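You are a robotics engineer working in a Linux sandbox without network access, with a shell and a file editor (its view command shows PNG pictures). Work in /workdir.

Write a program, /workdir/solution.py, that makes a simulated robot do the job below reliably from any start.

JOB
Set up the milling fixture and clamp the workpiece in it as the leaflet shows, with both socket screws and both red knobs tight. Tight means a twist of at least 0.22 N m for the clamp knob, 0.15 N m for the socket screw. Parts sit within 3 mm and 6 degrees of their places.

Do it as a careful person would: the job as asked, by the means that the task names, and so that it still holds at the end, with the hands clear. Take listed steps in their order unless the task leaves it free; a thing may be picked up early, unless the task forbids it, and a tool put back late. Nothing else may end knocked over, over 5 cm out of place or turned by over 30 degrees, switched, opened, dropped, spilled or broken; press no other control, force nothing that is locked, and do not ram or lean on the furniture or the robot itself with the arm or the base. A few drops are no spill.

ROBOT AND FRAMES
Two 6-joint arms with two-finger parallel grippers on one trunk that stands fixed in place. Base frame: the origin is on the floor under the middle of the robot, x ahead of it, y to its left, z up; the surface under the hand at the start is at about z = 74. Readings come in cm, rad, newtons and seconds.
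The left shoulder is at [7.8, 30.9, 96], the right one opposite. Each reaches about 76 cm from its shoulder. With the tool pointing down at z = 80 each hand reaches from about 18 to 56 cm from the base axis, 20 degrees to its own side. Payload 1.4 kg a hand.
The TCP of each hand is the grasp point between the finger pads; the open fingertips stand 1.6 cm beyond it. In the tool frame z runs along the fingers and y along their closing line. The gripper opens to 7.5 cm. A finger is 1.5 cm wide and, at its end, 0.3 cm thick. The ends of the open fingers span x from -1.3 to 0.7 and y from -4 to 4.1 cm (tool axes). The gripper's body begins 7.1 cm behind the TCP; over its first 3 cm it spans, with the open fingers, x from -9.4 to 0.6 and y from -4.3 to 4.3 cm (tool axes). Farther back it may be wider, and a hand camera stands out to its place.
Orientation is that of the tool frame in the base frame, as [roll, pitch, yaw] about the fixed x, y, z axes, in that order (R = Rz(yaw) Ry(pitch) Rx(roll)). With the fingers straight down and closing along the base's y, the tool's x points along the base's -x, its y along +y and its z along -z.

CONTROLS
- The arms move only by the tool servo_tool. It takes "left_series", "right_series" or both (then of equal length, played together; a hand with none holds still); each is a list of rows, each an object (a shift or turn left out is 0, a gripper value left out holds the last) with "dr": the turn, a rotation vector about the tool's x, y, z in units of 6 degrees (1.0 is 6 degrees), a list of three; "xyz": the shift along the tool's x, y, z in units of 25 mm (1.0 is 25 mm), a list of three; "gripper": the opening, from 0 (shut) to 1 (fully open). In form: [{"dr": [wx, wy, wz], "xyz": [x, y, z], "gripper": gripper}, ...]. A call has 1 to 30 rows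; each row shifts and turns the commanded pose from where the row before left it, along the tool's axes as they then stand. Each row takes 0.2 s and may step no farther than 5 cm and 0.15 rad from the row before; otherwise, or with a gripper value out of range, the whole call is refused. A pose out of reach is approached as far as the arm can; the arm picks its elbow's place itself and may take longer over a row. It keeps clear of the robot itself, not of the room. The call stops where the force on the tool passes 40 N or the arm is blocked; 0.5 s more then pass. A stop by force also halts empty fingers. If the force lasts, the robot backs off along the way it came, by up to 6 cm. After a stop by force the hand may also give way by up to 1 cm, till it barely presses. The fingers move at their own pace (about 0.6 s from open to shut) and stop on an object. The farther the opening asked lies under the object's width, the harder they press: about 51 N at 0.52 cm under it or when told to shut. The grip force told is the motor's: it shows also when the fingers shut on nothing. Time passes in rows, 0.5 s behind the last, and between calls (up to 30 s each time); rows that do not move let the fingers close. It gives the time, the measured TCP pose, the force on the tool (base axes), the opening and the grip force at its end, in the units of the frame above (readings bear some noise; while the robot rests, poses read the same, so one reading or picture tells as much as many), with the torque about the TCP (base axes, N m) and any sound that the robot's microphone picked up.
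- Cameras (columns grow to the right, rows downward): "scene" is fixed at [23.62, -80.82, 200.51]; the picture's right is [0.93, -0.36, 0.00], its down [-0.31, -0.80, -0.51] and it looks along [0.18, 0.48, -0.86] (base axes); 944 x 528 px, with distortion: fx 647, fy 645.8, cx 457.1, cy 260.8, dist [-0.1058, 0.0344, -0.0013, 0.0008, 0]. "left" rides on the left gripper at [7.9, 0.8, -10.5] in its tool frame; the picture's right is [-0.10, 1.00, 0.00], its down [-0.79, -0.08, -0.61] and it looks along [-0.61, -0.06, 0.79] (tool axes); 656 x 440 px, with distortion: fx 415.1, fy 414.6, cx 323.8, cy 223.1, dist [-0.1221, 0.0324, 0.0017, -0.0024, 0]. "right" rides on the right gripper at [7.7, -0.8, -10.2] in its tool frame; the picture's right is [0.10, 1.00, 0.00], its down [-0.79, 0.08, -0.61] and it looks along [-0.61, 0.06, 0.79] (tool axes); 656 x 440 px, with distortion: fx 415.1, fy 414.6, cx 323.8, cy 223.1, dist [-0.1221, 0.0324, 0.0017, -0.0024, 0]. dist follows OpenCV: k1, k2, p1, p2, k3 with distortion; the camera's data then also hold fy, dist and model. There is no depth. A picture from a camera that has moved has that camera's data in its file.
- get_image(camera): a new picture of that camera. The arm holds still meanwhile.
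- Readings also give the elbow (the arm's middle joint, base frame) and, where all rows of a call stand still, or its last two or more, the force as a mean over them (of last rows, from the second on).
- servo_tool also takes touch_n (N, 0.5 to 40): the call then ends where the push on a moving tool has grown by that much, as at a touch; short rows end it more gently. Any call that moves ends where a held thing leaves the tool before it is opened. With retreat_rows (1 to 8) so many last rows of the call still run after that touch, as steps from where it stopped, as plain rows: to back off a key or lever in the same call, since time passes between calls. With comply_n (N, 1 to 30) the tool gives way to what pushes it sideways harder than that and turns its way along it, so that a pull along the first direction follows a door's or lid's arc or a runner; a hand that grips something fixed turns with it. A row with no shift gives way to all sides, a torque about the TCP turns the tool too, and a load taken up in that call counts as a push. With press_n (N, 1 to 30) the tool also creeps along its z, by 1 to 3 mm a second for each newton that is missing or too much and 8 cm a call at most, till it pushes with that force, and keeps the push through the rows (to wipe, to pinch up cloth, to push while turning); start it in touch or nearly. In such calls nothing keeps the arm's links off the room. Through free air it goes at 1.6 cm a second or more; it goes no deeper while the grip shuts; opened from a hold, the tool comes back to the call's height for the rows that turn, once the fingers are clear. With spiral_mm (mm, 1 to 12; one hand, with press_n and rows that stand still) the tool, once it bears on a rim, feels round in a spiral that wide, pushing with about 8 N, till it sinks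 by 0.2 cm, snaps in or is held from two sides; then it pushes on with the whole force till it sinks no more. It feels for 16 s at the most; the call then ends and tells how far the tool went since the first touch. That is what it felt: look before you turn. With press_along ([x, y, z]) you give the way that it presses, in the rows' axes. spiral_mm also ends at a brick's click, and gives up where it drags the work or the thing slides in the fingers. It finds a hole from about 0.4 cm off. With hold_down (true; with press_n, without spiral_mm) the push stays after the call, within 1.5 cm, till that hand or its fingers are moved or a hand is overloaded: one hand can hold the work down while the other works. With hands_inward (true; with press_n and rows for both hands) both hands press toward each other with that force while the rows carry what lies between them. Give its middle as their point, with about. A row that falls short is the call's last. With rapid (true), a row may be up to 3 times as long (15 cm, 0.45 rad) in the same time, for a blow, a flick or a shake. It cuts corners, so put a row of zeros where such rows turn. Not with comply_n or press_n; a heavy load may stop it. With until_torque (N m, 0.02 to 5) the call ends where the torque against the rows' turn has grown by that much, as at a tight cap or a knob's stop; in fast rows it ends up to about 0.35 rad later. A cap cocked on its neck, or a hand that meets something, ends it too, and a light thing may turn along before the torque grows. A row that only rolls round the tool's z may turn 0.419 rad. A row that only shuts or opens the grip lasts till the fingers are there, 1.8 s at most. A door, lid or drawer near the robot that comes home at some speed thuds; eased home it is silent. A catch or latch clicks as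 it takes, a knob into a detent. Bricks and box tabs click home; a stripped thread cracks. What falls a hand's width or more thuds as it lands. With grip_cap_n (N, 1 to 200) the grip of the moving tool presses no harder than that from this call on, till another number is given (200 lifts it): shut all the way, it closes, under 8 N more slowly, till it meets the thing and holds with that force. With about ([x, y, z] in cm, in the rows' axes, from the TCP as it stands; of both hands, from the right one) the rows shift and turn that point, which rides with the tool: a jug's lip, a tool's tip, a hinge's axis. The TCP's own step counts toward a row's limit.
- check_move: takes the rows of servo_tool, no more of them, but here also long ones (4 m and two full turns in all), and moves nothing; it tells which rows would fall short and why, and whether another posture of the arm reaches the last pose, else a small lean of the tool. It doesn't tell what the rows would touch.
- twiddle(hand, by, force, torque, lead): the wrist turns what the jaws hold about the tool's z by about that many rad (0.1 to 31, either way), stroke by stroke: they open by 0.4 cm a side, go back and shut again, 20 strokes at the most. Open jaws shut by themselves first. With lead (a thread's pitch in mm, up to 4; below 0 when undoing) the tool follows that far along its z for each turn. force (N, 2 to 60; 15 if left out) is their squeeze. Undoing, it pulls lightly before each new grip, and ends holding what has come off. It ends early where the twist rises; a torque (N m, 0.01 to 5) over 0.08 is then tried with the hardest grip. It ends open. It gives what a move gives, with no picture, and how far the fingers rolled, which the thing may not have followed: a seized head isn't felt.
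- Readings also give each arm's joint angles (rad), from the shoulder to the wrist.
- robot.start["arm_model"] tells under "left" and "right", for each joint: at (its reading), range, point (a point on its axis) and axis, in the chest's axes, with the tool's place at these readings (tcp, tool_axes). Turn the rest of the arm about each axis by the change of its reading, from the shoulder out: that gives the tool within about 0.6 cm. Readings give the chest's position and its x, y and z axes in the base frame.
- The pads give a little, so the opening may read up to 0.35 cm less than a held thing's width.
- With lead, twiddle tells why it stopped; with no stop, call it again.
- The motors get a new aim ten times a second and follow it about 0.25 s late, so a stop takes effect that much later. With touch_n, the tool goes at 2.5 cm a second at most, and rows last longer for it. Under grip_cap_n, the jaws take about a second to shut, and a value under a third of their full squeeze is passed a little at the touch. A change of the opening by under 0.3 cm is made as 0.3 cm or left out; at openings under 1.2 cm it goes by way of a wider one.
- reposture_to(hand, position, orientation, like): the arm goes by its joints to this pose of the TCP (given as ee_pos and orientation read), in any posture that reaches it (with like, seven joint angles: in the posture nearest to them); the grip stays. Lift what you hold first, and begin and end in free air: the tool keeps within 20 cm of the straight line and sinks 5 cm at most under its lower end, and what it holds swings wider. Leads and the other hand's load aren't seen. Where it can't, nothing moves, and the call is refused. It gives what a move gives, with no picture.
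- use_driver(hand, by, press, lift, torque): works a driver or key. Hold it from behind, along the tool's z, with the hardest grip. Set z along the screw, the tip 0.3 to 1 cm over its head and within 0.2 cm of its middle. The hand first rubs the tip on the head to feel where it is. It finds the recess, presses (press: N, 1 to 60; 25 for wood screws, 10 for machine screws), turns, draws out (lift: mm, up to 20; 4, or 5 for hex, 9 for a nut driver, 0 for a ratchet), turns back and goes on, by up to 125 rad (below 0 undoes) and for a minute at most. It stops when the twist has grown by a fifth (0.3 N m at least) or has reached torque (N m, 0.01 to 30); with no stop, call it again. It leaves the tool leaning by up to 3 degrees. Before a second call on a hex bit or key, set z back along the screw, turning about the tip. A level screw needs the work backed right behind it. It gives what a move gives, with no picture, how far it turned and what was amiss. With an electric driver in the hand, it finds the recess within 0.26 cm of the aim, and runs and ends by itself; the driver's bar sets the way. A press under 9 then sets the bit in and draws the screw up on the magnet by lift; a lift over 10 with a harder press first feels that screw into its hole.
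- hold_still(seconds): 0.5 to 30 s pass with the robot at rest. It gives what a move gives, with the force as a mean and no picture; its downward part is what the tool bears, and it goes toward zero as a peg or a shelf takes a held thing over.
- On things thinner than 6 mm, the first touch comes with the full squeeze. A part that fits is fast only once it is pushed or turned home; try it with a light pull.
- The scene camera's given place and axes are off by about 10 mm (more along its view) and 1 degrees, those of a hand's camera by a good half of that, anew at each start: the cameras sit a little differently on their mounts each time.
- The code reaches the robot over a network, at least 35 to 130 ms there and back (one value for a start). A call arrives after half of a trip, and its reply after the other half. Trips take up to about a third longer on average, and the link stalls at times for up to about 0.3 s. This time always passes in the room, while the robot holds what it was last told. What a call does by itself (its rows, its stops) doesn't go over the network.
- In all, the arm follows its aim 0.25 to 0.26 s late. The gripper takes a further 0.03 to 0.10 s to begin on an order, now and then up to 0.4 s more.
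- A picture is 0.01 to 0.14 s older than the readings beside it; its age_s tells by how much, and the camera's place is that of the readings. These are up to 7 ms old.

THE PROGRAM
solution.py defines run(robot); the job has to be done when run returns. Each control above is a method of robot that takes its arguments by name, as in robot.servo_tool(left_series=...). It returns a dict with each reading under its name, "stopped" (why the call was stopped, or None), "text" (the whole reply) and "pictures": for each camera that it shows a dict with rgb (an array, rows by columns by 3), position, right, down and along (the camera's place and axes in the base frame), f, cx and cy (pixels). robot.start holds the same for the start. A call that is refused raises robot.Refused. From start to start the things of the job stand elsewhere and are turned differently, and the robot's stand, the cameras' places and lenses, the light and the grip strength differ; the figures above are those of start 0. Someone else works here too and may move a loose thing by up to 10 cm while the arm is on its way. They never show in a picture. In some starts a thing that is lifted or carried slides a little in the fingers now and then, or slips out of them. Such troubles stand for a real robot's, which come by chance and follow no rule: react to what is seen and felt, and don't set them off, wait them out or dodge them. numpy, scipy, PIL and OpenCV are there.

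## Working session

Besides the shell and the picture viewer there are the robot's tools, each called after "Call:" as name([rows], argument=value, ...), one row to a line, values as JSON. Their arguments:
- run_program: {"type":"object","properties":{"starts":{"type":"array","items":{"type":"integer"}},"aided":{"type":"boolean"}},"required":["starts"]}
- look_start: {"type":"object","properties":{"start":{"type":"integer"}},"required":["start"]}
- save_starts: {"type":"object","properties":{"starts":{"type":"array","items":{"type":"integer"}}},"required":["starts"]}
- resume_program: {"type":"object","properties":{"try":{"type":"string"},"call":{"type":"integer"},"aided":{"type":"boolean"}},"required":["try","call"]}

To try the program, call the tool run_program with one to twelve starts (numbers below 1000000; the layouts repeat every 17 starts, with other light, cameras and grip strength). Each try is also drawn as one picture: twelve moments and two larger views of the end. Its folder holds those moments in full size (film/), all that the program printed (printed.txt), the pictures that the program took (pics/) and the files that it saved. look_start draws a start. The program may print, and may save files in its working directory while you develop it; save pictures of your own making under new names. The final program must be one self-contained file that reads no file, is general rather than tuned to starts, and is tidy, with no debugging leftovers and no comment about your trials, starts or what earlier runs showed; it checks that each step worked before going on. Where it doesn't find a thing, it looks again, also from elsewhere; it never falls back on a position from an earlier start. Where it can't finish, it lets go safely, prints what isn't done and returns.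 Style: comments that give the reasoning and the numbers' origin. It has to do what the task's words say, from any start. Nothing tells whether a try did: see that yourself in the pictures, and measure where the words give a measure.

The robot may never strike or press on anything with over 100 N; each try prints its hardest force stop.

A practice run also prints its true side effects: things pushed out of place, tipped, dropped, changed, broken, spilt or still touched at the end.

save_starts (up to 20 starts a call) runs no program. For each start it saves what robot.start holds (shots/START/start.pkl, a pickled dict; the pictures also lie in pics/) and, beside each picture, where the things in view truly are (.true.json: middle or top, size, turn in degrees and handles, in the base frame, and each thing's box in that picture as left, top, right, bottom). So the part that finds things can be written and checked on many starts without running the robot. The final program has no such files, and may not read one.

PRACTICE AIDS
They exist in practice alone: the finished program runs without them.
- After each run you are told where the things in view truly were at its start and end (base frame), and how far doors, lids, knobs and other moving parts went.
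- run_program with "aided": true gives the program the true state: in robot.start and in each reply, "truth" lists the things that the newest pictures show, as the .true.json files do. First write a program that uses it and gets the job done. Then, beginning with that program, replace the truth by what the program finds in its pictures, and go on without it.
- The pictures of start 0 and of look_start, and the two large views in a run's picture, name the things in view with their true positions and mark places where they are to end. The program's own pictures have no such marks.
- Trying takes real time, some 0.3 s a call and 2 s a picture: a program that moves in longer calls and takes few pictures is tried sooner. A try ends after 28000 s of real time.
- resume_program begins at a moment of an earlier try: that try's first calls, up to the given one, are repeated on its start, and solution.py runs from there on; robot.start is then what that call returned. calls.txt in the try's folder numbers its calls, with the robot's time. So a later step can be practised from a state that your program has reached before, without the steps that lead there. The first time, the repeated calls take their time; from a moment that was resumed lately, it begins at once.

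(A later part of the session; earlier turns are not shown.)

```bash
cd /workdir && cat dev/src/80_hands.py
```

```text
# --------------------------------------------------------------------------- taking and placing parts

def nearest_twin(shape, T, like):
    """Of the poses that look like T, the one that is turned least from `like`."""
    if shape.folds and not (shape is KNOB and T[2, 3] > 4):     # on its stud a knob may be turned anyhow
        copies = twins(shape, T)
        return copies[(copies[:, :3, :3] * like[:3, :3]).sum((1, 2)).argmax()]
    axis = np.cross(like[:3, 2], T[:3, 2])
    return pose(T[:3, 3], rot(unit(axis) * np.arctan2(norm(axis), like[:3, 2] @ T[:3, 2])) @ like[:3, :3])


def levelled(thing):
    """The thing's pose, turned about its middle into the nearest way in which it can rest."""
    R = thing.T[:3, :3]
    if thing.shape.folds:
        up = max((rest[2] for rest in thing.shape.rests), key=lambda up: up @ R[2])
    else:
        height = min((rest[2, 2] for rest in thing.shape.rests), key=lambda z: abs(z - R[2, 2]))
        up = np.r_[unit(R[2, :2]) * np.sqrt(max(1 - height ** 2, 0)), height]
    axis = np.cross(R @ up, EZ)
    return about(thing.middle, rot(unit(axis) * np.arcsin(min(norm(axis), 1)))) @ thing.T


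def at_height(view, thing, z):
    """A fitted thing's pose, levelled and moved along the line of sight till its underside is at z."""
    sight = thing.middle - view.camera[:3, 3]
    return shifted(levelled(thing), sight * (z + thing.shape.middle[2] - thing.middle[2]) / sight[2])


def believable(shape):
    """The least quality of a true fit; bare steel shows poorly."""
    return .33 if shape.colour == "steel" else .45


class Hands(Cell):
    """Takes loose parts and puts them down or into their seats."""

    def __init__(self, robot):
        super().__init__(robot)
        self.marks = list(self.studs)       # the things whose places are exact

    def others(self, thing):
        return [other for other in self.things if other is not thing]

    def register(self, view, near):
        return register(view, self.marks, [other for other in self.others(self.plate) if other not in self.marks], near)

    def reach_down(self, arm, T):
        """From over a grip's pose, bring the open fingers down round the part."""
        tips = apply(T, [[0, 0, 1.3]])[0]
        now = lambda: apply(arm.tool(), [[0, 0, 1.3]])[0]
        over = shifted(T, EZ * (now()[2] - tips[2] - .4))
        for _ in range(3):
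            if norm(gap(over, arm.tool())[:2]) > .25:
                arm.slide(over)
        arm.slide(shifted(T, .8 * EZ))
        arm.poise(T, tips, .6, .11, .05)
        for _ in range(3):
            if now()[2] > tips[2] + .12:
                arm.lower(now(), tips[2] - .05)

    def find_again(self, move):
        """Look at a move's thing from over its grip; gives the grip's pose, or None if the plan no longer holds."""
        arm, thing, shape = move.arm, move.thing, move.thing.shape
        self.approach(arm, shifted(move.start @ move.grip, hover(shape, thing.T) * EZ))
        view, others = arm.look(), self.others(thing)
        if self.plate.distance(thing.middle[None])[0] < 5:
            self.register(view, thing.middle)
        fits = recognise(view, thing, 2, support(thing.middle, others), others)
        quality, seen = fits[0]
        LOG('take', shape.name, arm.side, DEV['plan'], f'w{move.width} lean {np.degrees(np.arccos(-arm.tool()[2,2])):.0f}', 'q', np.array([f[0] for f in fits[:3]]), 'off', seen.middle - thing.middle, view=view, things=[seen])
        if quality < believable(shape):
            arm.failures.append(move.start @ move.grip)
            self.ghosts.append(thing)
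            self.look_for(thing)
            return None
        planned, thing.T = thing.T, levelled(seen)
        start = nearest_twin(shape, thing.T, planned) @ inv(planned) @ move.start
        off, T = gap(start, move.start), start @ move.grip
        return T if norm(off[:3]) < 1 and norm(off[3:]) < .2 and arm.slack(arm.angles(T)) > .015 else None

    def take(self, move):
        """Pick a move's thing up; tells whether the hand has it."""
        arm = move.arm
        arm.grip(move.width + TAKE_GAPE)
        if (T := self.find_again(move)) is None:
            return False
        self.reach_down(arm, T)
        miss = gap(inv(T) @ arm.tool(), np.eye(4))
        arm.grip(0)
        LOG('  grip miss', miss[:3], 'opening', arm.opening)
        if not move.width - .5 < arm.opening < move.width + .45:
            arm.failures.append(T)
            arm.grip(max(arm.opening, move.width) + .5)
            arm.grip(move.width + TAKE_GAPE)
            self.rise(arm, hover(move.thing.shape, move.start))
            return False
        arm.held, arm.width = move.thing, move.width
        arm.grasp = inv(nudged(np.eye(4), miss * [1, 0, 1, 0, 1, 0])) @ inv(move.grip)
        self.rise(arm, 3.5)
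        return True

    def shove(self, move):
        """Slide a move's thing over the table, and see where it has got to."""
        arm, thing = move.arm, move.thing
        arm.grip(0)
        if (T := self.find_again(move)) is None:
            return
        # So far out, the arm presses with only 1 to 2 N for each cm that its aim lies too low.
        shift, press = (move.end - move.start)[:3, 3], (5 if thing.shape is WORKPIECE else 2.2 if thing.shape in FLAT else .4) * EZ
        self.reach_down(arm, shifted(T, .3 * EZ))
        arm.lower(arm.tool()[:3, 3], (T[:3, 3] - press)[2])
        LOG('  pressed', gap(arm.tool(), T)[:3], arm.force)
        arm.goal = arm.angles(shifted(T, -press))
        arm.follow(arm.line(shifted(T, shift - press), .5))
        LOG('  slid', shift, gap(arm.tool(), T)[:3], arm.force)
        thing.T = shifted(thing.T, shift * .7)
        self.rise(arm, 4)
        self.look_for(thing)

    def rise(self, arm, height):
        arm.goal = arm.q
        path = arm.line(shifted(arm.tool(), height * EZ), .6)
        if arm.slack(path).min() < .02:
            path = arm.chain.raised(arm.goal, np.linspace(0, height, 5)[1:])
        arm.follow(path)
        arm.resync()

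    def inspect(self, arm, seat=None):
        """Look at the part in the hand and, over a seat, at the plate."""
        view, thing = arm.look(), arm.held
        thing.T = view.tool @ arm.grasp
        share, grasp = fit_in_hand(view, thing.shape, arm.grasp, in_front(view, thing, self.things))
        change = gap(grasp, arm.grasp) * [1, 1, 1, 57, 57, 57]
        if share > .4:
            arm.grasp = grasp
        thing.T = view.tool @ arm.grasp
        fit = self.register(view, seat.at(seat.entry)[:3, 3]) if seat else (0, 0)
        thing.T = view.tool @ arm.grasp
        LOG(f'  hand {share:.2f}', change[[0, 2, 4]], f'reg {fit[0]} {fit[1]:.2f}', arm.shift, 'at', thing.T[:3, 3] - seat.at(seat.entry)[:3, 3] if seat else '', view=view, things=[thing] + (self.marks if seat else []))
        return view

    def let_go(self, arm, height):
        """Open as wide as there is room for, so that the rising fingers don't brush the part."""
        thing, arm.held = arm.held, None
        arm.step(np.zeros(6))
        tool, things = shifted(arm.tool(), .3 * EZ)[None], self.obstacles(arm, [thing])
        gapes = [gape for gape in (2.2, 1.4) if cramp(arm, tool, hand_balls(min(arm.width + gape, FULL_OPENING)), things)[0] < 2]
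        arm.grip(arm.width + .3)        # a part that is let go at once, under strain, jumps
        arm.grip(arm.width + max(gapes, default=LEAVE_GAPE))
        self.rise(arm, height)

    def lay_down(self, move):
        arm, thing = move.arm, move.thing
        self.approach(arm, shifted(move.end @ inv(arm.grasp), 1.3 * EZ))
        self.inspect(arm)
        end = nearest_twin(thing.shape, move.end, thing.T)
        arm.poise(end @ inv(arm.grasp), end[:3, 3], .8, .3, .1)
        arm.lower(arm.part()[:3, 3], end[2, 3] - .4)
        thing.T = arm.part()
        LOG('  laid', gap(thing.T, end))
        thing.T = shifted(levelled(thing), EZ * (end[2, 3] - thing.T[2, 3]))
        self.let_go(arm, hover(thing.shape, thing.T))

    def line_up(self, arm, seat, place):
        """Poise the held part over a place; it is looked at again if it had far to go."""
        # The arc slants. A screw takes it half and half, or it would drag the loose block along.
        # The camera may look along a screw and misjudge its height, so it hovers higher.
        depth, height = (.25, 1.5) if seat.shape is SCREW else (.1, .8)
        for _ in range(3):
            self.inspect(arm, seat)
            before = arm.part()
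            entry = nearest_twin(seat.shape, pose(level(place, seat.entry - depth), seat.T[:3, :3]), before)
            arm.poise(entry @ inv(arm.grasp), entry[:3, 3], height, yaw=.012 if seat.shape.folds in (1, 2) else .05)
            LOG('  poise', *DEV['poise'])
            moved = gap(arm.part(), before)
            if norm(moved[:2]) < .8 and norm(moved[3:]) < .07:
                return

    def sink(self, arm, seat):
        """Lower the poised part into its guide; tells whether it is down."""
        height = lambda: arm.part()[2, 3]
        inside = lambda: height() < max(seat.entry - .35, seat.release + .3)
        arm.lower(arm.part()[:3, 3], max(seat.entry - .7, seat.aim))
        # On a rim, the part is rubbed round till it finds its way; so it is where it jams.
        for size in (.03, .045):
            LOG('  probe', arm.part()[:3, 3] - seat.at(seat.entry)[:3, 3], arm.force)
            if inside():
                break
            arm.wiggle(size)
        if not inside():
            return False
        if height() > seat.release + .15:
            arm.slide(shifted(arm.tool(), EZ * (seat.aim - height())), learn=False)
            for size in (.04, .07):
                LOG('  down', arm.part()[:3, 3] - seat.at(seat.release)[:3, 3], arm.force)
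                if height() < seat.release + .3:
                    break
                arm.step(np.zeros(6))       # pressed hard, it would not stir
                arm.wiggle(size)
                arm.slide(shifted(arm.tool(), EZ * (seat.aim - height())), learn=False)
        # A part that slides up between the fingers feels the same as one that goes in.
        self.inspect(arm)
        return height() < max(seat.entry - min(1, (seat.entry - seat.release) / 2), seat.release + .45)

    def sink_screw(self, arm, seat):
        """Lower the poised screw through the block till it bears; tells whether it has got through."""
        tip = lambda: arm.part()[:3, 3]
        arm.lower(tip(), seat.entry - .6)
        LOG('  probe', tip() - seat.at(seat.entry)[:3, 3], arm.force)
        if tip()[2] < seat.entry:
            arm.lower(tip(), seat.start + .5, True)
            for _ in range(3):      # where the block lies amiss, the screw draws it to its place
                if tip()[2] < seat.start + .9 and norm(off := level(seat.T[:2, 3] - tip()[:2])) > .2:
                    LOG('  draw', off)
                    arm.slide(shifted(arm.tool(), off + EZ * (seat.start + .5 - tip()[2])))
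            arm.lower(tip(), seat.start - .8, True)
            LOG('  down', tip() - seat.at(seat.start)[:3, 3], arm.force)
        if tip()[2] < seat.start + .8:
            return True
        # It stands on the block's top, which tells how far it truly sticks out of the fingers.
        arm.grasp = arm.grasp @ pose(EZ * np.clip(seat.entry - tip()[2], -.7, .7))
        return False

    def square_up(self, arm, seat):
        """Nothing guides the block. But once it stands on the plate, a picture tells its place exactly."""
        for _ in range(3):
            view, block = self.inspect(arm, seat), arm.held
            block.T = shifted(block.T, (at_height(view, block, 0) - levelled(block))[:3, 3])
            arm.grasp, goal = inv(view.tool) @ block.T, nearest_twin(BLOCK, seat.T, block.T)
            off = gap(block.T, goal)
            LOG('  square', off[:3], np.degrees(off[5]))
            if norm(off[:2]) < .11 and abs(off[5]) < rad(1.7):
                return
            self.rise(arm, 1)
            arm.poise(goal @ inv(arm.grasp), goal[:3, 3], .8, yaw=.012)
            arm.lower(arm.part()[:3, 3], seat.aim)

    def insert(self, move, place):
        """Bring the held part down into its seat, whose guide is at `place`, and let it go."""
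        arm, thing, seat = move.arm, move.thing, move.seat
        over = seat.entry + (2 if seat.shape is SCREW else 1.4)
        self.approach(arm, shifted(move.end, level(place, over) - move.end[:3, 3]) @ inv(arm.grasp))
        for _ in range(3 if seat.shape is SCREW else 5):
            self.line_up(arm, seat, place)
            if (self.sink_screw if seat.shape is SCREW else self.sink)(arm, seat):
                break
            self.rise(arm, max(over - .3 - arm.part()[2, 3], .5))
        else:
            raise Trouble(f"the {thing.shape.name} won't go in")
        if seat.shape is BLOCK:
            self.square_up(arm, seat)
        thing.T = nearest_twin(thing.shape, seat.at(seat.start), arm.part())
        self.let_go(arm, seat.entry - seat.release + 2)

    def put_aside(self, move):
        """Lay the held part on the table, wherever its grip allows."""
        for _, move.end in landings(self, move, move.arm.grasp)[:100:20]:
            with contextlib.suppress(NoWay):
                return self.lay_down(move)
        raise Trouble(f"there is nowhere to put the {move.thing.shape.name}")

    def is_seated(self, seat, thing):
        """Whether pictures show the thing in its seat: one from where the hand is, in doubt two more.

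        It is fitted at the seat's height, so one that stands too high shows as shifted. A guided
        part is either in its guide or far off; the block has only the pictures to go by.
        """
        shape, others, T, recognised = thing.shape, self.others(thing), thing.T, False
        for elevation in (1.4, 1.3, 1.2) if shape is BLOCK else (None, 1., .7):
            view = self.close_look(thing.middle, min(shape.radius, 4), elevation) if elevation else self.working.look()
            self.register(view, thing.middle)
            quality, seen = recognise(view, Thing(shape, T), 0, (), others)[0]
            seen.T = at_height(view, seen, T[2, 3])
            off = gap(nearest_twin(shape, seen.T, T), T)
            LOG('  check', quality, off[:2], np.degrees(off[5]), view=view, things=[seen])
            if quality > believable(shape):
                thing.T = seen.T if shape in (BLOCK, STRAP) else T
                if norm(off[:2]) < (.25 if shape is BLOCK else .45) and (abs(off[5]) < rad(3.5) or shape.folds not in (1, 2)):
                    return True
                thing.T, recognised = seen.T, True
        if recognised:
            return False
        # It was felt to go in. If pictures show it nowhere else either, it is merely hard to see.
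        found = [other for other in self.look_for(thing) if other.shape is shape]
        if all(norm(other.middle - thing.middle) < 1.5 for other in found):
            self.things = [other for other in self.things if other not in found] + [thing]
            return True
        return False

    def locate_block(self, block):
        """See where the block lies on the plate, as work on a screw may push it; tells whether it lies there at all."""
        for elevation in (1.4, 1.2):
            view = self.close_look(block.middle, 4, elevation)
            self.register(view, block.middle)
            quality, seen = recognise(view, block, 2, [0], self.others(block))[0]
            LOG('  block', quality, seen.T[:2, 3] - TAPPED_HOLES.mean(0), seen.T[2, 2], view=view, things=[seen])
            if quality > believable(BLOCK) and seen.T[2, 2] > .9:
                block.T = at_height(view, seen, 0)
                return True
        return False

    def look_for(self, thing):
        """Forget a thing that isn't where it was, and search as far as it may have been moved or have rolled."""
        self.things.remove(thing)
        known = len(self.things)
        self.search(thing.middle, 12)
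        return self.things[known:]
```

```bash
cd /workdir && cat dev/src/85_turn.py dev/src/90_job.py dev/e14.py dev/e12.py
```

```text
# --------------------------------------------------------------------------- screwing down

PITCH = .125                                # M8
TURNS = {SCREW: 4, KNOB: 5.8}               # from the thread's start till the part bears
TIGHT = {SCREW: .15, KNOB: .22}             # N m, as the task asks
RUNNING = .06                               # N m that the wrist's own friction shows while it rolls
WIDEST = {SCREW: 1.3, KNOB: 3.6}
HEADINGS = rad(np.arange(180, -180, -6))    # clockwise, seen from above


def turning_grip(place, lean):
    """A tool pose on the upright axis through a place, with the lowest finger corner at its height."""
    R = attitude(0, lean)
    T = pose(place - R @ [np.clip(lean * .7, -.3, .3), 0, 1.2], R)
    return shifted(T, EZ * (place[2] - apply(T, [[.7 if lean >= 0 else -.7, 0, 1.6]])[0, 2]))


def swept(place, tool, angles):
    """A tool pose turned about the upright axis through a place."""
    return np.array([about(place, R) for R in turn(2, angles)]) @ tool


def longest_run(good):
    """The first and last heading of the longest stretch over which `good` holds; it is circular."""
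    first = good.argmin()
    runs = [list(run) for ok, run in itertools.groupby(range(first, first + len(good)), lambda k: good[k % len(good)]) if ok]
    return HEADINGS[0] + (HEADINGS[1] - HEADINGS[0]) * np.array(max(runs, key=len, default=[0]))[[0, -1]]


class Turner(Hands):
    """Turns screws and knobs in strokes. The hand may lean: it swings round their axis as a whole."""

    def sweep(self, arm, seat, tool, drop=0.):
        """The headings between which the hand can swing round a seat's part, there and `drop` cm lower."""
        balls = hand_balls(WIDEST[seat.shape] + TAKE_GAPE, WIDEST[seat.shape] - .4 * (seat.shape is KNOB))
        tools = swept(seat.T[:3, 3], tool, HEADINGS)
        good = np.min([arm.slack(arm.angles(shifted(tools, z * EZ))) for z in (1.5, -drop)], 0) > .08
        if good.any():
            good[good] = cramp(arm, shifted(tools[good], -drop * EZ), balls, self.obstacles(arm, [seat.part])) < 2.5
        return longest_run(good)

    def best_sweep(self, seat, z, drop):
        """The arm, its first pose and the angle of the longest stroke, with the fingertips at the height z."""
        options = []
        for arm, lean in itertools.product(self.arms, rad(np.arange(-24, 43, 6))):
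            tool = turning_grip(level(seat.T[:2, 3], z), lean)
            first, last = self.sweep(arm, seat, tool, drop)
            options.append(((first - last) * (1 - .4 * abs(lean - .1)) * (1 + .1 * (arm is self.working)),
                            arm, swept(seat.T[:3, 3], tool, [first])[0], first - last))
        _, arm, tool, angle = max(options, key=lambda option: option[0])
        if angle < .3:
            raise Trouble(f"there is no room to turn the {seat.shape.name}")
        return arm, tool, angle

    def stroke(self, arm, seat, angle, press=0.):
        """Swing the hand clockwise round a seat, its aim `press` cm too low; gives the twists felt (N m).

        The robot's own stop on torque is misled by the arm's friction, so the twist is read
        between short pieces. It grows by 0.75 N m a radian once the part bears. Fingers slip
        on a screw's head at about 0.3 N m; a knob is left when it has 1.5 times what is asked.
        """
        place, tool, arm.goal = seat.T[:3, 3], shifted(arm.tool(), -press * EZ), arm.q
        done, twists = 0, [0]
        while done < angle - .05 and not (seat.shape is KNOB and twists[-1] > 1.5 * TIGHT[KNOB]):
            piece = min(angle - done, 2 if seat.turns < TURNS[seat.shape] - 1 else .4 if seat.shape is KNOB else .8)
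            if arm.follow(arm.angles(swept(place, tool, -done - np.linspace(0, piece, int(piece / .115) + 2)[1:]))):
                break
            done += piece
            seat.turns += seat.caught * piece / (2 * np.pi)
            twists.append(arm.torque[2] + np.cross(arm.tool()[:3, 3] - place, arm.force)[2] / 100 - RUNNING)
        return twists

    def has_caught(self, arm):
        """Try with a light pull whether the thread has taken the part in the hand."""
        before = arm.tool()
        arm.slide(shifted(before, .7 * EZ), learn=False)
        rise = arm.tool()[2, 3] - before[2, 3]
        LOG('  pull', rise, arm.force)
        arm.slide(shifted(before, -.1 * EZ), learn=False)
        return rise < .25

    def screw_in(self, seat):
        """Turn a seat's screw or knob till its thread has caught, and on till it is tight."""
        shape, place = seat.shape, seat.T[:3, 3]
        # The fingertips follow the knob's rim down; at a screw they stay just over the block.
        z, drop = (seat.start + 1, seat.start - place[2]) if shape is KNOB else (BLOCK.height + .2, 0)
        arm, first, angle = self.best_sweep(seat, z, drop)
        LOG('sweep', shape.name, arm.side, f'{np.degrees(angle):.0f} lean {np.degrees(np.arccos(-first[2,2])):.0f}')
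        arm.grip(WIDEST[shape] + TAKE_GAPE)
        self.approach(arm, shifted(first, 2 * EZ))
        self.register(arm.look(), place + z * EZ)
        twists, misses = [0, 0], 0
        while True:
            tool = shifted(first, -min(seat.turns * PITCH, drop) * EZ)
            self.reach_down(arm, tool)
            held = -.7 < arm.grip(0) - WIDEST[shape] < .2
            swung = lambda: wrap(-gap(arm.tool(), tool)[5] - 2.5) + 2.5
            if held and not seat.caught:
                self.stroke(arm, seat, min(angle, 1.6), .4)
                seat.caught = self.has_caught(arm)
            if held and seat.caught:
                twists += (own := self.stroke(arm, seat, angle - swung()))
                LOG(f'  stroke {seat.turns:.1f} o {arm.opening:.2f}', np.array(own[1:]))
            misses += not (held and seat.caught and arm.opening > .5)
            twist = sorted(twists)[-1 if shape is KNOB else -2]     # slipping fingers give a rougher reading
            finished = twist > (1.5 if shape is KNOB else 1.3) * TIGHT[shape]
            arm.step(np.zeros(6))
            if not seat.caught:
                arm.grip(WIDEST[shape] + .3)
            arm.grip(WIDEST[shape] + TAKE_GAPE)
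            if finished or misses > 7 or seat.turns > 2 * TURNS[shape]:
                break
            self.rise(arm, .9)
            arm.follow(arm.angles(swept(place, shifted(tool, .9 * EZ), np.linspace(-swung(), 0, int(abs(swung()) / .125) + 2))))
            if not held:
                self.register(arm.look(), place + z * EZ)
        self.rise(arm, 3)
        if not seat.caught or twist < TIGHT[shape]:
            raise Trouble(f"the {shape.name} " + ("isn't tight" if seat.caught else "doesn't catch its thread"))
        seat.part.T = seat.T


# --------------------------------------------------------------------------- the job

class Job(Turner):
    def __init__(self, robot):
        super().__init__(robot)
        self.seats = [seat for step in leaflet_steps() for seat in step]
        self.done = []                      # the seats whose parts are in and, if threaded, tight

    def loose(self, shape):
        return [thing for thing in self.things if thing.shape is shape and thing not in DEV.get('easy', ()) and all(seat.part is not thing for seat in self.seats)]

    def look_around(self):
        views = self.get_bearings()
        KEEP('views', (self, views))
        self.things.append(find_leaflet(views))
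        self.things += survey(views, self.things, TABLE_MIDDLE, TABLE_HALF)
        self.surveyed = True

    def block_hole(self, seat):
        """The block's hole that belongs to a screw's seat, as the block lies."""
        holes = apply(self.seats[0].part.T, level(np.array(BLOCK.holes)[:, :2]))
        return holes[norm(holes - seat.T[:3, 3]).argmin(), :2]

    def next_move(self, seat):
        """A move toward filling a seat. What can hardly be gripped where it lies is slid elsewhere first."""
        for _ in range(2):
            if not self.loose(seat.shape):
                self.search(TABLE_MIDDLE, 70)
        if not (loose := self.loose(seat.shape)):
            raise Trouble(f"no {seat.shape.name} is found")
        # One that lies on the plate is in the way there, so it goes first.
        loose = self.astray(seat.shape)[:1] or loose
        for worst in (7, np.inf):
            if (starts := sources(self, loose, worst)) and (move := plan(self, seat, starts) or fetch(self, starts)):
                return move
            for thing in loose:
                steady = thing.shape in FLAT or abs(thing.T[2, 2]) < .9        # what stands would topple
                if (steady or np.isinf(worst)) and (move := slide_plan(self, thing)):
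                    return move
        raise Trouble(f"the {seat.shape.name} is out of reach")

    def carry_out(self, move):
        """Make a move; tells whether that has filled its seat."""
        arm, thing = move.arm, move.thing
        try:
            try:
                if not move.width:
                    self.shove(move)
                elif self.take(move):
                    if not move.seat:
                        self.lay_down(move)
                    else:
                        self.insert(move, self.block_hole(move.seat) if thing.shape is SCREW else move.seat.T[:2, 3])
                        return self.is_seated(move.seat, thing)
            except Dropped:
                raise
            except Trouble as trouble:
                LOG('TROUBLE', trouble)
                arm.failures.append((move.end if arm.held else move.start) @ move.grip)
                self.rise(arm, 2)
                if arm.held:
                    self.put_aside(move)
        except Dropped as trouble:
            LOG('TROUBLE', trouble)
            thing.T, arm.held = arm.part(), None
            self.rise(arm, 3)
            self.look_for(thing)
        return False

    def fill(self, seat):
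        for _ in range(20):
            move = self.next_move(seat)
            if self.carry_out(move):
                seat.part = move.thing
                if seat.shape in (PIN, BUTTON, POST, WORKPIECE):
                    self.marks.append(move.thing)
            if seat.shape is SCREW and move.seat and not self.block_is_usable():
                raise Upset("the setting block doesn't stay in its place")
            if seat.part:
                return
        raise Trouble(f"the {seat.shape.name} couldn't be fitted")

    def block_is_usable(self):
        """Whether each screw that is in goes through the block, and the others could draw it to its place."""
        return self.locate_block(self.seats[0].part) and all(
            norm(self.block_hole(seat) - seat.T[:2, 3]) < (.35 if seat.part else 2) for seat in self.seats[1:3])

    def mount_block(self):
        """The block and both screws, which keep it from swinging while one of them is tightened."""
        for _ in range(4):
            try:
                for seat in self.seats[:3]:
                    if not seat.part:
                        checkpoint(self, seat.shape.name)
                        self.fill(seat)
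                return
            except Upset as trouble:
                LOG('TROUBLE', trouble)
                for seat in self.seats[:3]:
                    seat.part = None
                self.clear_plate(SCREW)
        raise Trouble("the setting block doesn't stay in its place")

    def astray(self, shape):
        """The loose things of a kind that are on the plate."""
        return [thing for thing in self.loose(shape) if self.plate.distance(thing.middle[None])[0] < thing.middle[2] + .1]

    def clear_plate(self, shape):
        for _ in range(8):
            if move := fetch(self, sources(self, self.astray(shape), np.inf)):
                self.carry_out(move)

    def work(self):
        """The leaflet's steps, in their order."""
        self.mount_block()
        for seat in self.seats:
            if seat in self.done:
                continue
            if not seat.part:
                checkpoint(self, seat.shape.name)
                self.fill(seat)
            if seat.shape in TIGHT:
                checkpoint(self, 'turn')
                self.screw_in(seat)
            self.done.append(seat)

    def stand_clear(self):
        arm = self.working
        if arm:
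            self.park(arm)
def run(robot):
    fresh=robot.start.get('t',1)==0
    if fresh: robot=Rec(robot); c=DEV['cell']=Job(robot)
    else:
        robot,c=resumed(robot,*eval(open('/workdir/dev/from.txt').read()))
    def job():
        if fresh: c.look_around(); checkpoint(c,'surveyed')
        for shape in (WORKPIECE,STRAP,WASHER,PIN,SCREW,POST):
            seat=next(s for s in c.seats if s.shape is shape)
            hard=[t for t in c.loose(shape) if min(reach(a,t.middle) for a in c.arms)>54 and Stop(c,shape,t.T,t).costs.min()>7]
            for t in hard[:1]:
                DEV['easy']=[x for x in c.loose(shape) if x is not t]
                for k in range(6):
                    m=c.next_move(seat)
                    if m.width and Stop(c,shape,m.thing.T,m.thing).costs.min()<4: LOG('READY',shape.name,DEV['plan']); break
                    if m.seat: m=fetch(c,sources(c,[m.thing],np.inf))
                    c.carry_out(m)
                DEV['easy']=()
        checkpoint(c,'end')
    guarded(robot,job)
def run(robot):
    robot=Rec(robot)
    def job():
        DEV['skip']=1
        c=DEV['cell']=Job(robot); c.look_around(); c.work(); checkpoint(c,'end'); c.stand_clear()
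    guarded(robot,job)
```

```bash
cd /workdir && cat dev/src/00_head.py dev/src/20_arm.py
```

```text
"""Set up the milling fixture and clamp the workpiece, in the leaflet's order."""
import contextlib
import functools
import itertools

import cv2
import numpy as np
from scipy.optimize import least_squares
from scipy.spatial import ConvexHull
from scipy.spatial.transform import Rotation

cv2.setNumThreads(1)
EX, EY, EZ = np.eye(3)
DOWN = np.diag([-1., 1., -1.])      # fingers down, closing along y, camera toward the robot
rad = np.radians


class Trouble(Exception):
    """A step didn't work; the message says which."""


class NoWay(Trouble):
    """The arm can't get to a pose without touching something."""


class Upset(Trouble):
    """A part that was in its place has been pushed out of it."""


class Dropped(Trouble):
    """The part has slipped out of the fingers."""


# --------------------------------------------------------------------------- poses
# A pose is a 4 x 4 matrix; most helpers also take stacks of them.

def turn(axis, angle):
    """Rotation matrices about coordinate axis 0, 1 or 2."""
    angle = np.asarray(angle, float)
    i, j = (axis + 1) % 3, (axis + 2) % 3
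    R = np.zeros(angle.shape + (3, 3))
    R[..., axis, axis] = 1
    R[..., i, i] = R[..., j, j] = np.cos(angle)
    R[..., j, i] = np.sin(angle)
    R[..., i, j] = -np.sin(angle)
    return R


def rot(vector):
    return Rotation.from_rotvec(vector).as_matrix()


def rotvec(R):
    return Rotation.from_matrix(R).as_rotvec()


def pose(p=(0, 0, 0), R=np.eye(3)):
    p, R = np.asarray(p, float), np.asarray(R, float)
    T = np.zeros(np.broadcast_shapes(p.shape[:-1], R.shape[:-2]) + (4, 4))
    T[..., :3, :3], T[..., :3, 3], T[..., 3, 3] = R, p, 1
    return T


def inv(T):
    R = np.swapaxes(T[..., :3, :3], -1, -2)
    return pose(-(R @ T[..., :3, 3:])[..., 0], R)


def apply(T, X):
    """Points X (n x 3) carried by the pose or poses T."""
    return np.asarray(X, float) @ np.swapaxes(T[..., :3, :3], -1, -2) + T[..., None, :3, 3]


def shifted(T, d):
    return pose(T[..., :3, 3] + d, T[..., :3, :3])


def nudged(T, v):
    """T shifted by v[:3] and turned about its own origin by v[3:], in the outer axes."""
    return pose(T[:3, 3] + v[:3], rot(v[3:]) @ T[:3, :3])


def gap(A, B):
    """The nudge that takes B to A."""
    turned = A[..., :3, :3] @ np.swapaxes(B[..., :3, :3], -1, -2)
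    return np.concatenate([A[..., :3, 3] - B[..., :3, 3], rotvec(turned)], -1)


def about(point, R):
    """The motion that turns by R about a point."""
    return pose(point - R @ point, R)


def norm(v):
    return np.linalg.norm(v, axis=-1)


def unit(v):
    v = np.asarray(v, float)
    return v / np.maximum(norm(v), 1e-12)[..., None]


def wrap(angle, period=2 * np.pi):
    return (angle + period / 2) % period - period / 2


def attitude(heading, tilt, roll=0.):
    """Tool axes: fingers down, rolled, then tipped forward along a heading (rad)."""
    return turn(2, heading) @ turn(1, -np.asarray(tilt)) @ turn(2, roll) @ DOWN


# --------------------------------------------------------------------------- moving an arm
# All poses are in the plate's frame: origin on its top, midway between the two studs.

TABLE = -2.                 # the plate's top lies 2 cm over the table
FULL_OPENING = 7.5
# Friction keeps a joint behind its command (rad), the more the farther the arm hangs out.
DRAG = np.array([6.5, 9, 4, 20, 18, 15]) * 1e-3
DRAG_PER_LEVER = np.array([0, 47, 50, 40, 0, 0]) * 1e-3
SAG_PER_LEVER = np.array([0, 13, 0, 0, 0, 0]) * 1e-3
# A link stays behind the motor that pushes it: by its gear's play and by a share of the command's lead.
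PLAY = np.array([2.3, 0, 0, 0, .7, 0]) * 1e-3
GIVE = np.array([.13, .055, .017, .042, .11, .09])
EASE = np.array([0, .35, .35, .35, .3, .3])                 # how far across its dead band a resting joint is eased
LEAST_STEP = np.array([2.5, 5, 5, 1.5, 1.5, 5]) * 1e-3      # smaller steps aren't worth a try


class Arm:
    """One arm: what it was told, what it reads, and where its hand truly is.

    Joint angles are true ones, unless they are called readings or aims.
    """

    def __init__(self, robot, side):
        start = robot.start
        self.robot, self.side = robot, side
        self.chain = Chain(start["arm_model"][side], np.round(start["chest position"], 1))
        self.out = np.sign(self.chain.base[1])          # +1 on the left, -1 on the right
        # The calibration refines these four; the task gives the table's height as 74 cm.
        self.stand = pose([0, 0, TABLE - 74])
        self.zero, self.flex = np.zeros(6), np.zeros(6)
        self.shift = np.zeros(3)                        # what a close picture showed the calibration to miss here
        self.note(start)
        self.given_eye = self.eye = inv(self.chain.tool(self.reading)) @ camera_pose(start["pictures"][side])
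        self.aim = self.goal = self.reading
        self.way = np.zeros(6)                          # the direction each joint last went
        self.trim = np.zeros((2, 6))                    # what the friction model misses here, down and up
        self.in_step = False                            # whether the robot's command is known
        self.held = self.grasp = self.width = None      # the part in the hand, its pose there, its width
        self.failures = []                              # tool poses at which something went wrong
        self.table = None                               # the table's colour in this hand's pictures

    def note(self, reply):
        get = lambda name: reply[f"{self.side}_{name}"]
        R = Rotation.from_euler("xyz", get("orientation")).as_matrix()
        self.reading = self.chain.angles(pose(get("ee_pos"), R))
        self.opening, self.squeeze = get("opening"), get("grasp_force")
        self.force, self.torque = np.array(get("ft_force")), np.array(get("wrist_torque"))
        self.posture = get("joint angles")

    def links(self):
        lead = self.aim - self.reading
        return self.reading - GIVE * lead - PLAY * np.tanh(lead / .0015)

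    def true(self, links):
        return links + self.zero + self.flex * self.chain.levers(links)

    @property
    def q(self):
        return self.true(self.links())

    @property
    def goal(self):
        """Where the last motion was meant to end; kept as readings, to outlast a calibration."""
        return self.true(self.goal_links)

    @goal.setter
    def goal(self, q):
        self.goal_links = q - self.zero - self.flex * self.chain.levers(q - self.zero)

    def tool(self, q=None):
        return shifted(self.stand @ self.chain.tool(self.q if q is None else q), self.shift)

    def angles(self, T):
        return self.chain.angles(inv(self.stand) @ shifted(T, -self.shift))

    def part(self):
        return self.tool() @ self.grasp

    def slack(self, q):
        return self.chain.slack(q - self.zero - self.flex * self.chain.levers(q))

    def command(self, q, way):
        """The aim that brings the joints to q when they arrive in the directions `way`."""
        lever = self.chain.levers(q - self.zero)
        drag = (DRAG + DRAG_PER_LEVER * abs(lever)) * (1 + GIVE) + PLAY
        return q - self.zero - (self.flex + SAG_PER_LEVER) * lever + way * drag + np.where(way > 0, *self.trim[::-1])

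    def send(self, aims, pace=4.5, opening=None, **options):
        """Run the aims as servo rows of `pace` cm at most; tells whether a stop ended them."""
        path = [self.aim]
        for aim in np.clip(aims, self.chain.low + .005, self.chain.high - .005):
            for count in itertools.count(1):
                steps = np.linspace(path[-1], aim, count + 1)
                T = self.chain.tool(steps)
                step = gap(T[1:], T[:-1])
                if norm(step[:, :3]).max() < pace and norm(step[:, 3:]).max() < .14:
                    break
            path += list(steps[1:])
        T = self.chain.tool(np.array(path))
        rows = [{"xyz": (d[:3, 3] / 2.5).tolist(), "dr": (rotvec(d[:3, :3]) / rad(6)).tolist()}
                for d in inv(T[:-1]) @ T[1:]]
        if opening is not None:
            rows[0]["gripper"] = float(np.clip(opening / FULL_OPENING, 0, 1))
        for first in range(0, len(rows), 30):
            reply = self.robot.servo_tool(**{self.side + "_series": rows[first:first + 30]}, **options)
            self.note(reply)
            self.aim = path[min(first + 30, len(rows))]
            if reply["stopped"] or "out of reach" in reply["text"] or abs(self.aim - self.reading).max() > .3:
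                # The robot has put its command about where the tool is.
                self.aim, self.in_step = self.reading, False
                self.goal, self.way = self.q, np.zeros(6)
                self.check_hold("left the tool" in reply["text"])
                return True
            self.check_hold()
        return False

    def check_hold(self, gone=False):
        """Shut fingers that have lost their part close farther."""
        if self.held and (gone or self.opening < self.width - .6):
            raise Dropped(f"the {self.held.shape.name} slipped out of the fingers")

    def resync(self):
        """In free air, make the robot's command equal to the one tracked here."""
        if not self.in_step:
            T = self.chain.tool(self.aim)
            try:
                self.note(self.robot.reposture_to(
                    hand=self.side, position=T[:3, 3].tolist(), like=self.posture,
                    orientation=Rotation.from_matrix(T[:3, :3]).as_euler("xyz").tolist()))
                self.in_step = True
            except self.robot.Refused:
                pass

    def follow(self, path, **options):
        """Go through joint angles, each aim ahead of its joint by that joint's friction."""
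        aims = []
        for q in path:
            way = np.where(abs(q - self.goal) > 1e-3, np.sign(q - self.goal), self.way)
            if (way != self.way).any():
                aims.append(self.command(self.goal, way))
            aims.append(self.command(q, way))
            self.goal, self.way = q, way
        return self.send(aims, **options)

    def line(self, T, step=1.):
        """Joint angles along the straight way from the present goal to the pose T."""
        start = self.tool(self.goal)
        whole = gap(T, start)
        count = int(max(norm(whole[:3]) / step, norm(whole[3:]) / .1)) + 1
        return self.angles(np.array([nudged(start, whole * k / count) for k in range(1, count + 1)]))

    def step(self, change, rows=1, learn=True):
        """Move some joints a little from where they are. The others are eased, or they would creep on."""
        moving = abs(change) > LEAST_STEP
        self.way = np.where(moving, np.sign(change), self.way)
        ramp = np.linspace(self.q, self.q + change, rows + 1)[np.r_[rows == 1:rows + 1, rows, rows]]
        eased = np.where(EASE, (1 - EASE) * self.command(self.q, self.way) + EASE * self.command(self.q, -self.way), self.aim)
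        stopped = self.send(np.where(moving, self.command(ramp, self.way), eased))
        if learn and not stopped:
            short = np.clip(self.aim - self.command(self.q, self.way), -.012, .012) * moving
            self.trim[(self.way > 0).astype(int), np.arange(6)] += short * np.where(short * self.way > 0, .9, .5)
            self.trim = self.trim.clip(-.02, .02)
        self.goal = self.q
        return stopped

    def slide(self, T, **options):
        """Go slowly and straight to a pose nearby."""
        change = self.angles(T) - self.q
        return self.step(change, int(norm(gap(T, self.tool())[:3]) / .45) + 1, **options)

    def speeds(self, point, q=None):
        """How a point that rides with the hand moves, and how the hand turns, with each joint."""
        return self.chain.jacobian(self.q if q is None else q, apply(inv(self.stand), [point])[0])

    def poise(self, T, point, height, within=.05, yaw=.03):
        """Hover so that the shoulder alone would bring a point of the hand down to where T has it.

        One joint's arc is exact, however much it sticks and slips. The wrist, which takes the
        finest steps, aims that arc; the large joints help only where it would tilt the hand
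        by over 1.5 degrees. The aim is to be `within` cm, the heading within `yaw` rad.
        """
        J = self.speeds(point, self.angles(T))
        for lean in rad([0, 2, 4, 6]):      # leaning forward makes up for some missing reach
            target = self.angles(about(point, rot(-lean * J[3:, 1])) @ T)
            if self.slack(target) > .015:
                break
        else:
            raise NoWay("the arm doesn't reach that far")
        T = self.tool(target)
        own = apply(inv(T), [point])
        rise = np.eye(6)[1] / J[2, 1]
        weights = np.array([1, 1, 1, .4, .4, within / yaw])
        wrist = [1, 3, 4, 5]
        for attempt in range(16):
            landed, over = self.q, apply(self.tool(), own)[0, 2] - point[2]
            for _ in range(3):
                landed = landed - rise * (apply(self.tool(landed), own)[0, 2] - point[2])
            miss = np.r_[apply(self.tool(landed), own)[0] - point, gap(self.tool(landed), T)[3:]]
            change = np.zeros(6)
            change[wrist] = np.linalg.lstsq(weights[:, None] * J[:, wrist], -weights * miss, rcond=None)[0]
            ease = 1 + max(attempt - 4, 0) * .15
            DEV['poise'] = (attempt, miss[:2].round(2), (miss[3:] * 57).round(1), round(over, 2))
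            if norm((miss + J @ change)[3:]) > .026 * ease or over > height + 1:
                change = (target + rise * (height + .2) - self.q) * .9
            elif norm(miss[:2]) > within * ease or abs(miss[5]) > yaw * ease:
                change[1] = 0
                change *= .85
                if over + J[2] @ change < height / 2:
                    change = rise * (height - over - J[2] @ change)
            else:
                return
            if self.step(change):
                raise Trouble("the hand met something on its way")
        if norm(miss[:2]) > within + .4:
            raise Trouble("the hand doesn't settle over its aim")

    def lower(self, point, z, straight=False):
        """Bring a point that rides with the hand down to the height z, by the shoulder alone.

        To go `straight`, the wrist takes out the arc's slant; the elbow would do it in jumps.
        """
        J, change = self.speeds(point), np.zeros(6)
        if straight:
            change[[1, 3]] = np.linalg.lstsq(J[:3, [1, 3]], EZ * (z - point[2]), rcond=None)[0]
        else:
            change[1] = (z - point[2]) / J[2, 1]
        self.step(change, int(abs(z - point[2]) / .3) + 1, False)

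    def wiggle(self, size):
        """Swing the two soft wrist joints once round a circle of `size` rad, and come back."""
        aim, angle = self.aim, np.arange(1, 11) * np.pi / 4
        aims = np.tile(aim - self.way * DRAG * [0, 0, 0, 1, 1, 0], (10, 1))
        aims[:, 3:5] += size * np.c_[np.cos(angle), 1.3 * np.sin(angle)]
        return self.send(np.vstack([aims, aim, aim]))

    def grip(self, opening, force=200):
        """Move the fingers to an opening (cm), pressing with `force` N at most."""
        reply = self.robot.servo_tool(
            **{self.side + "_series": [{"gripper": float(np.clip(opening / FULL_OPENING, 0, 1))}]},
            grip_cap_n=force)
        self.note(reply)
        return self.opening

    def look(self):
        """A picture, once the soft joints have come to rest: it is older than its readings."""
        self.note(self.robot.hold_still(seconds=.9))
        shot = self.robot.get_image(camera=self.side)["pictures"][self.side]
        self.reading = self.chain.angles(camera_pose(shot) @ inv(self.given_eye))
        return View(self, shot)
```

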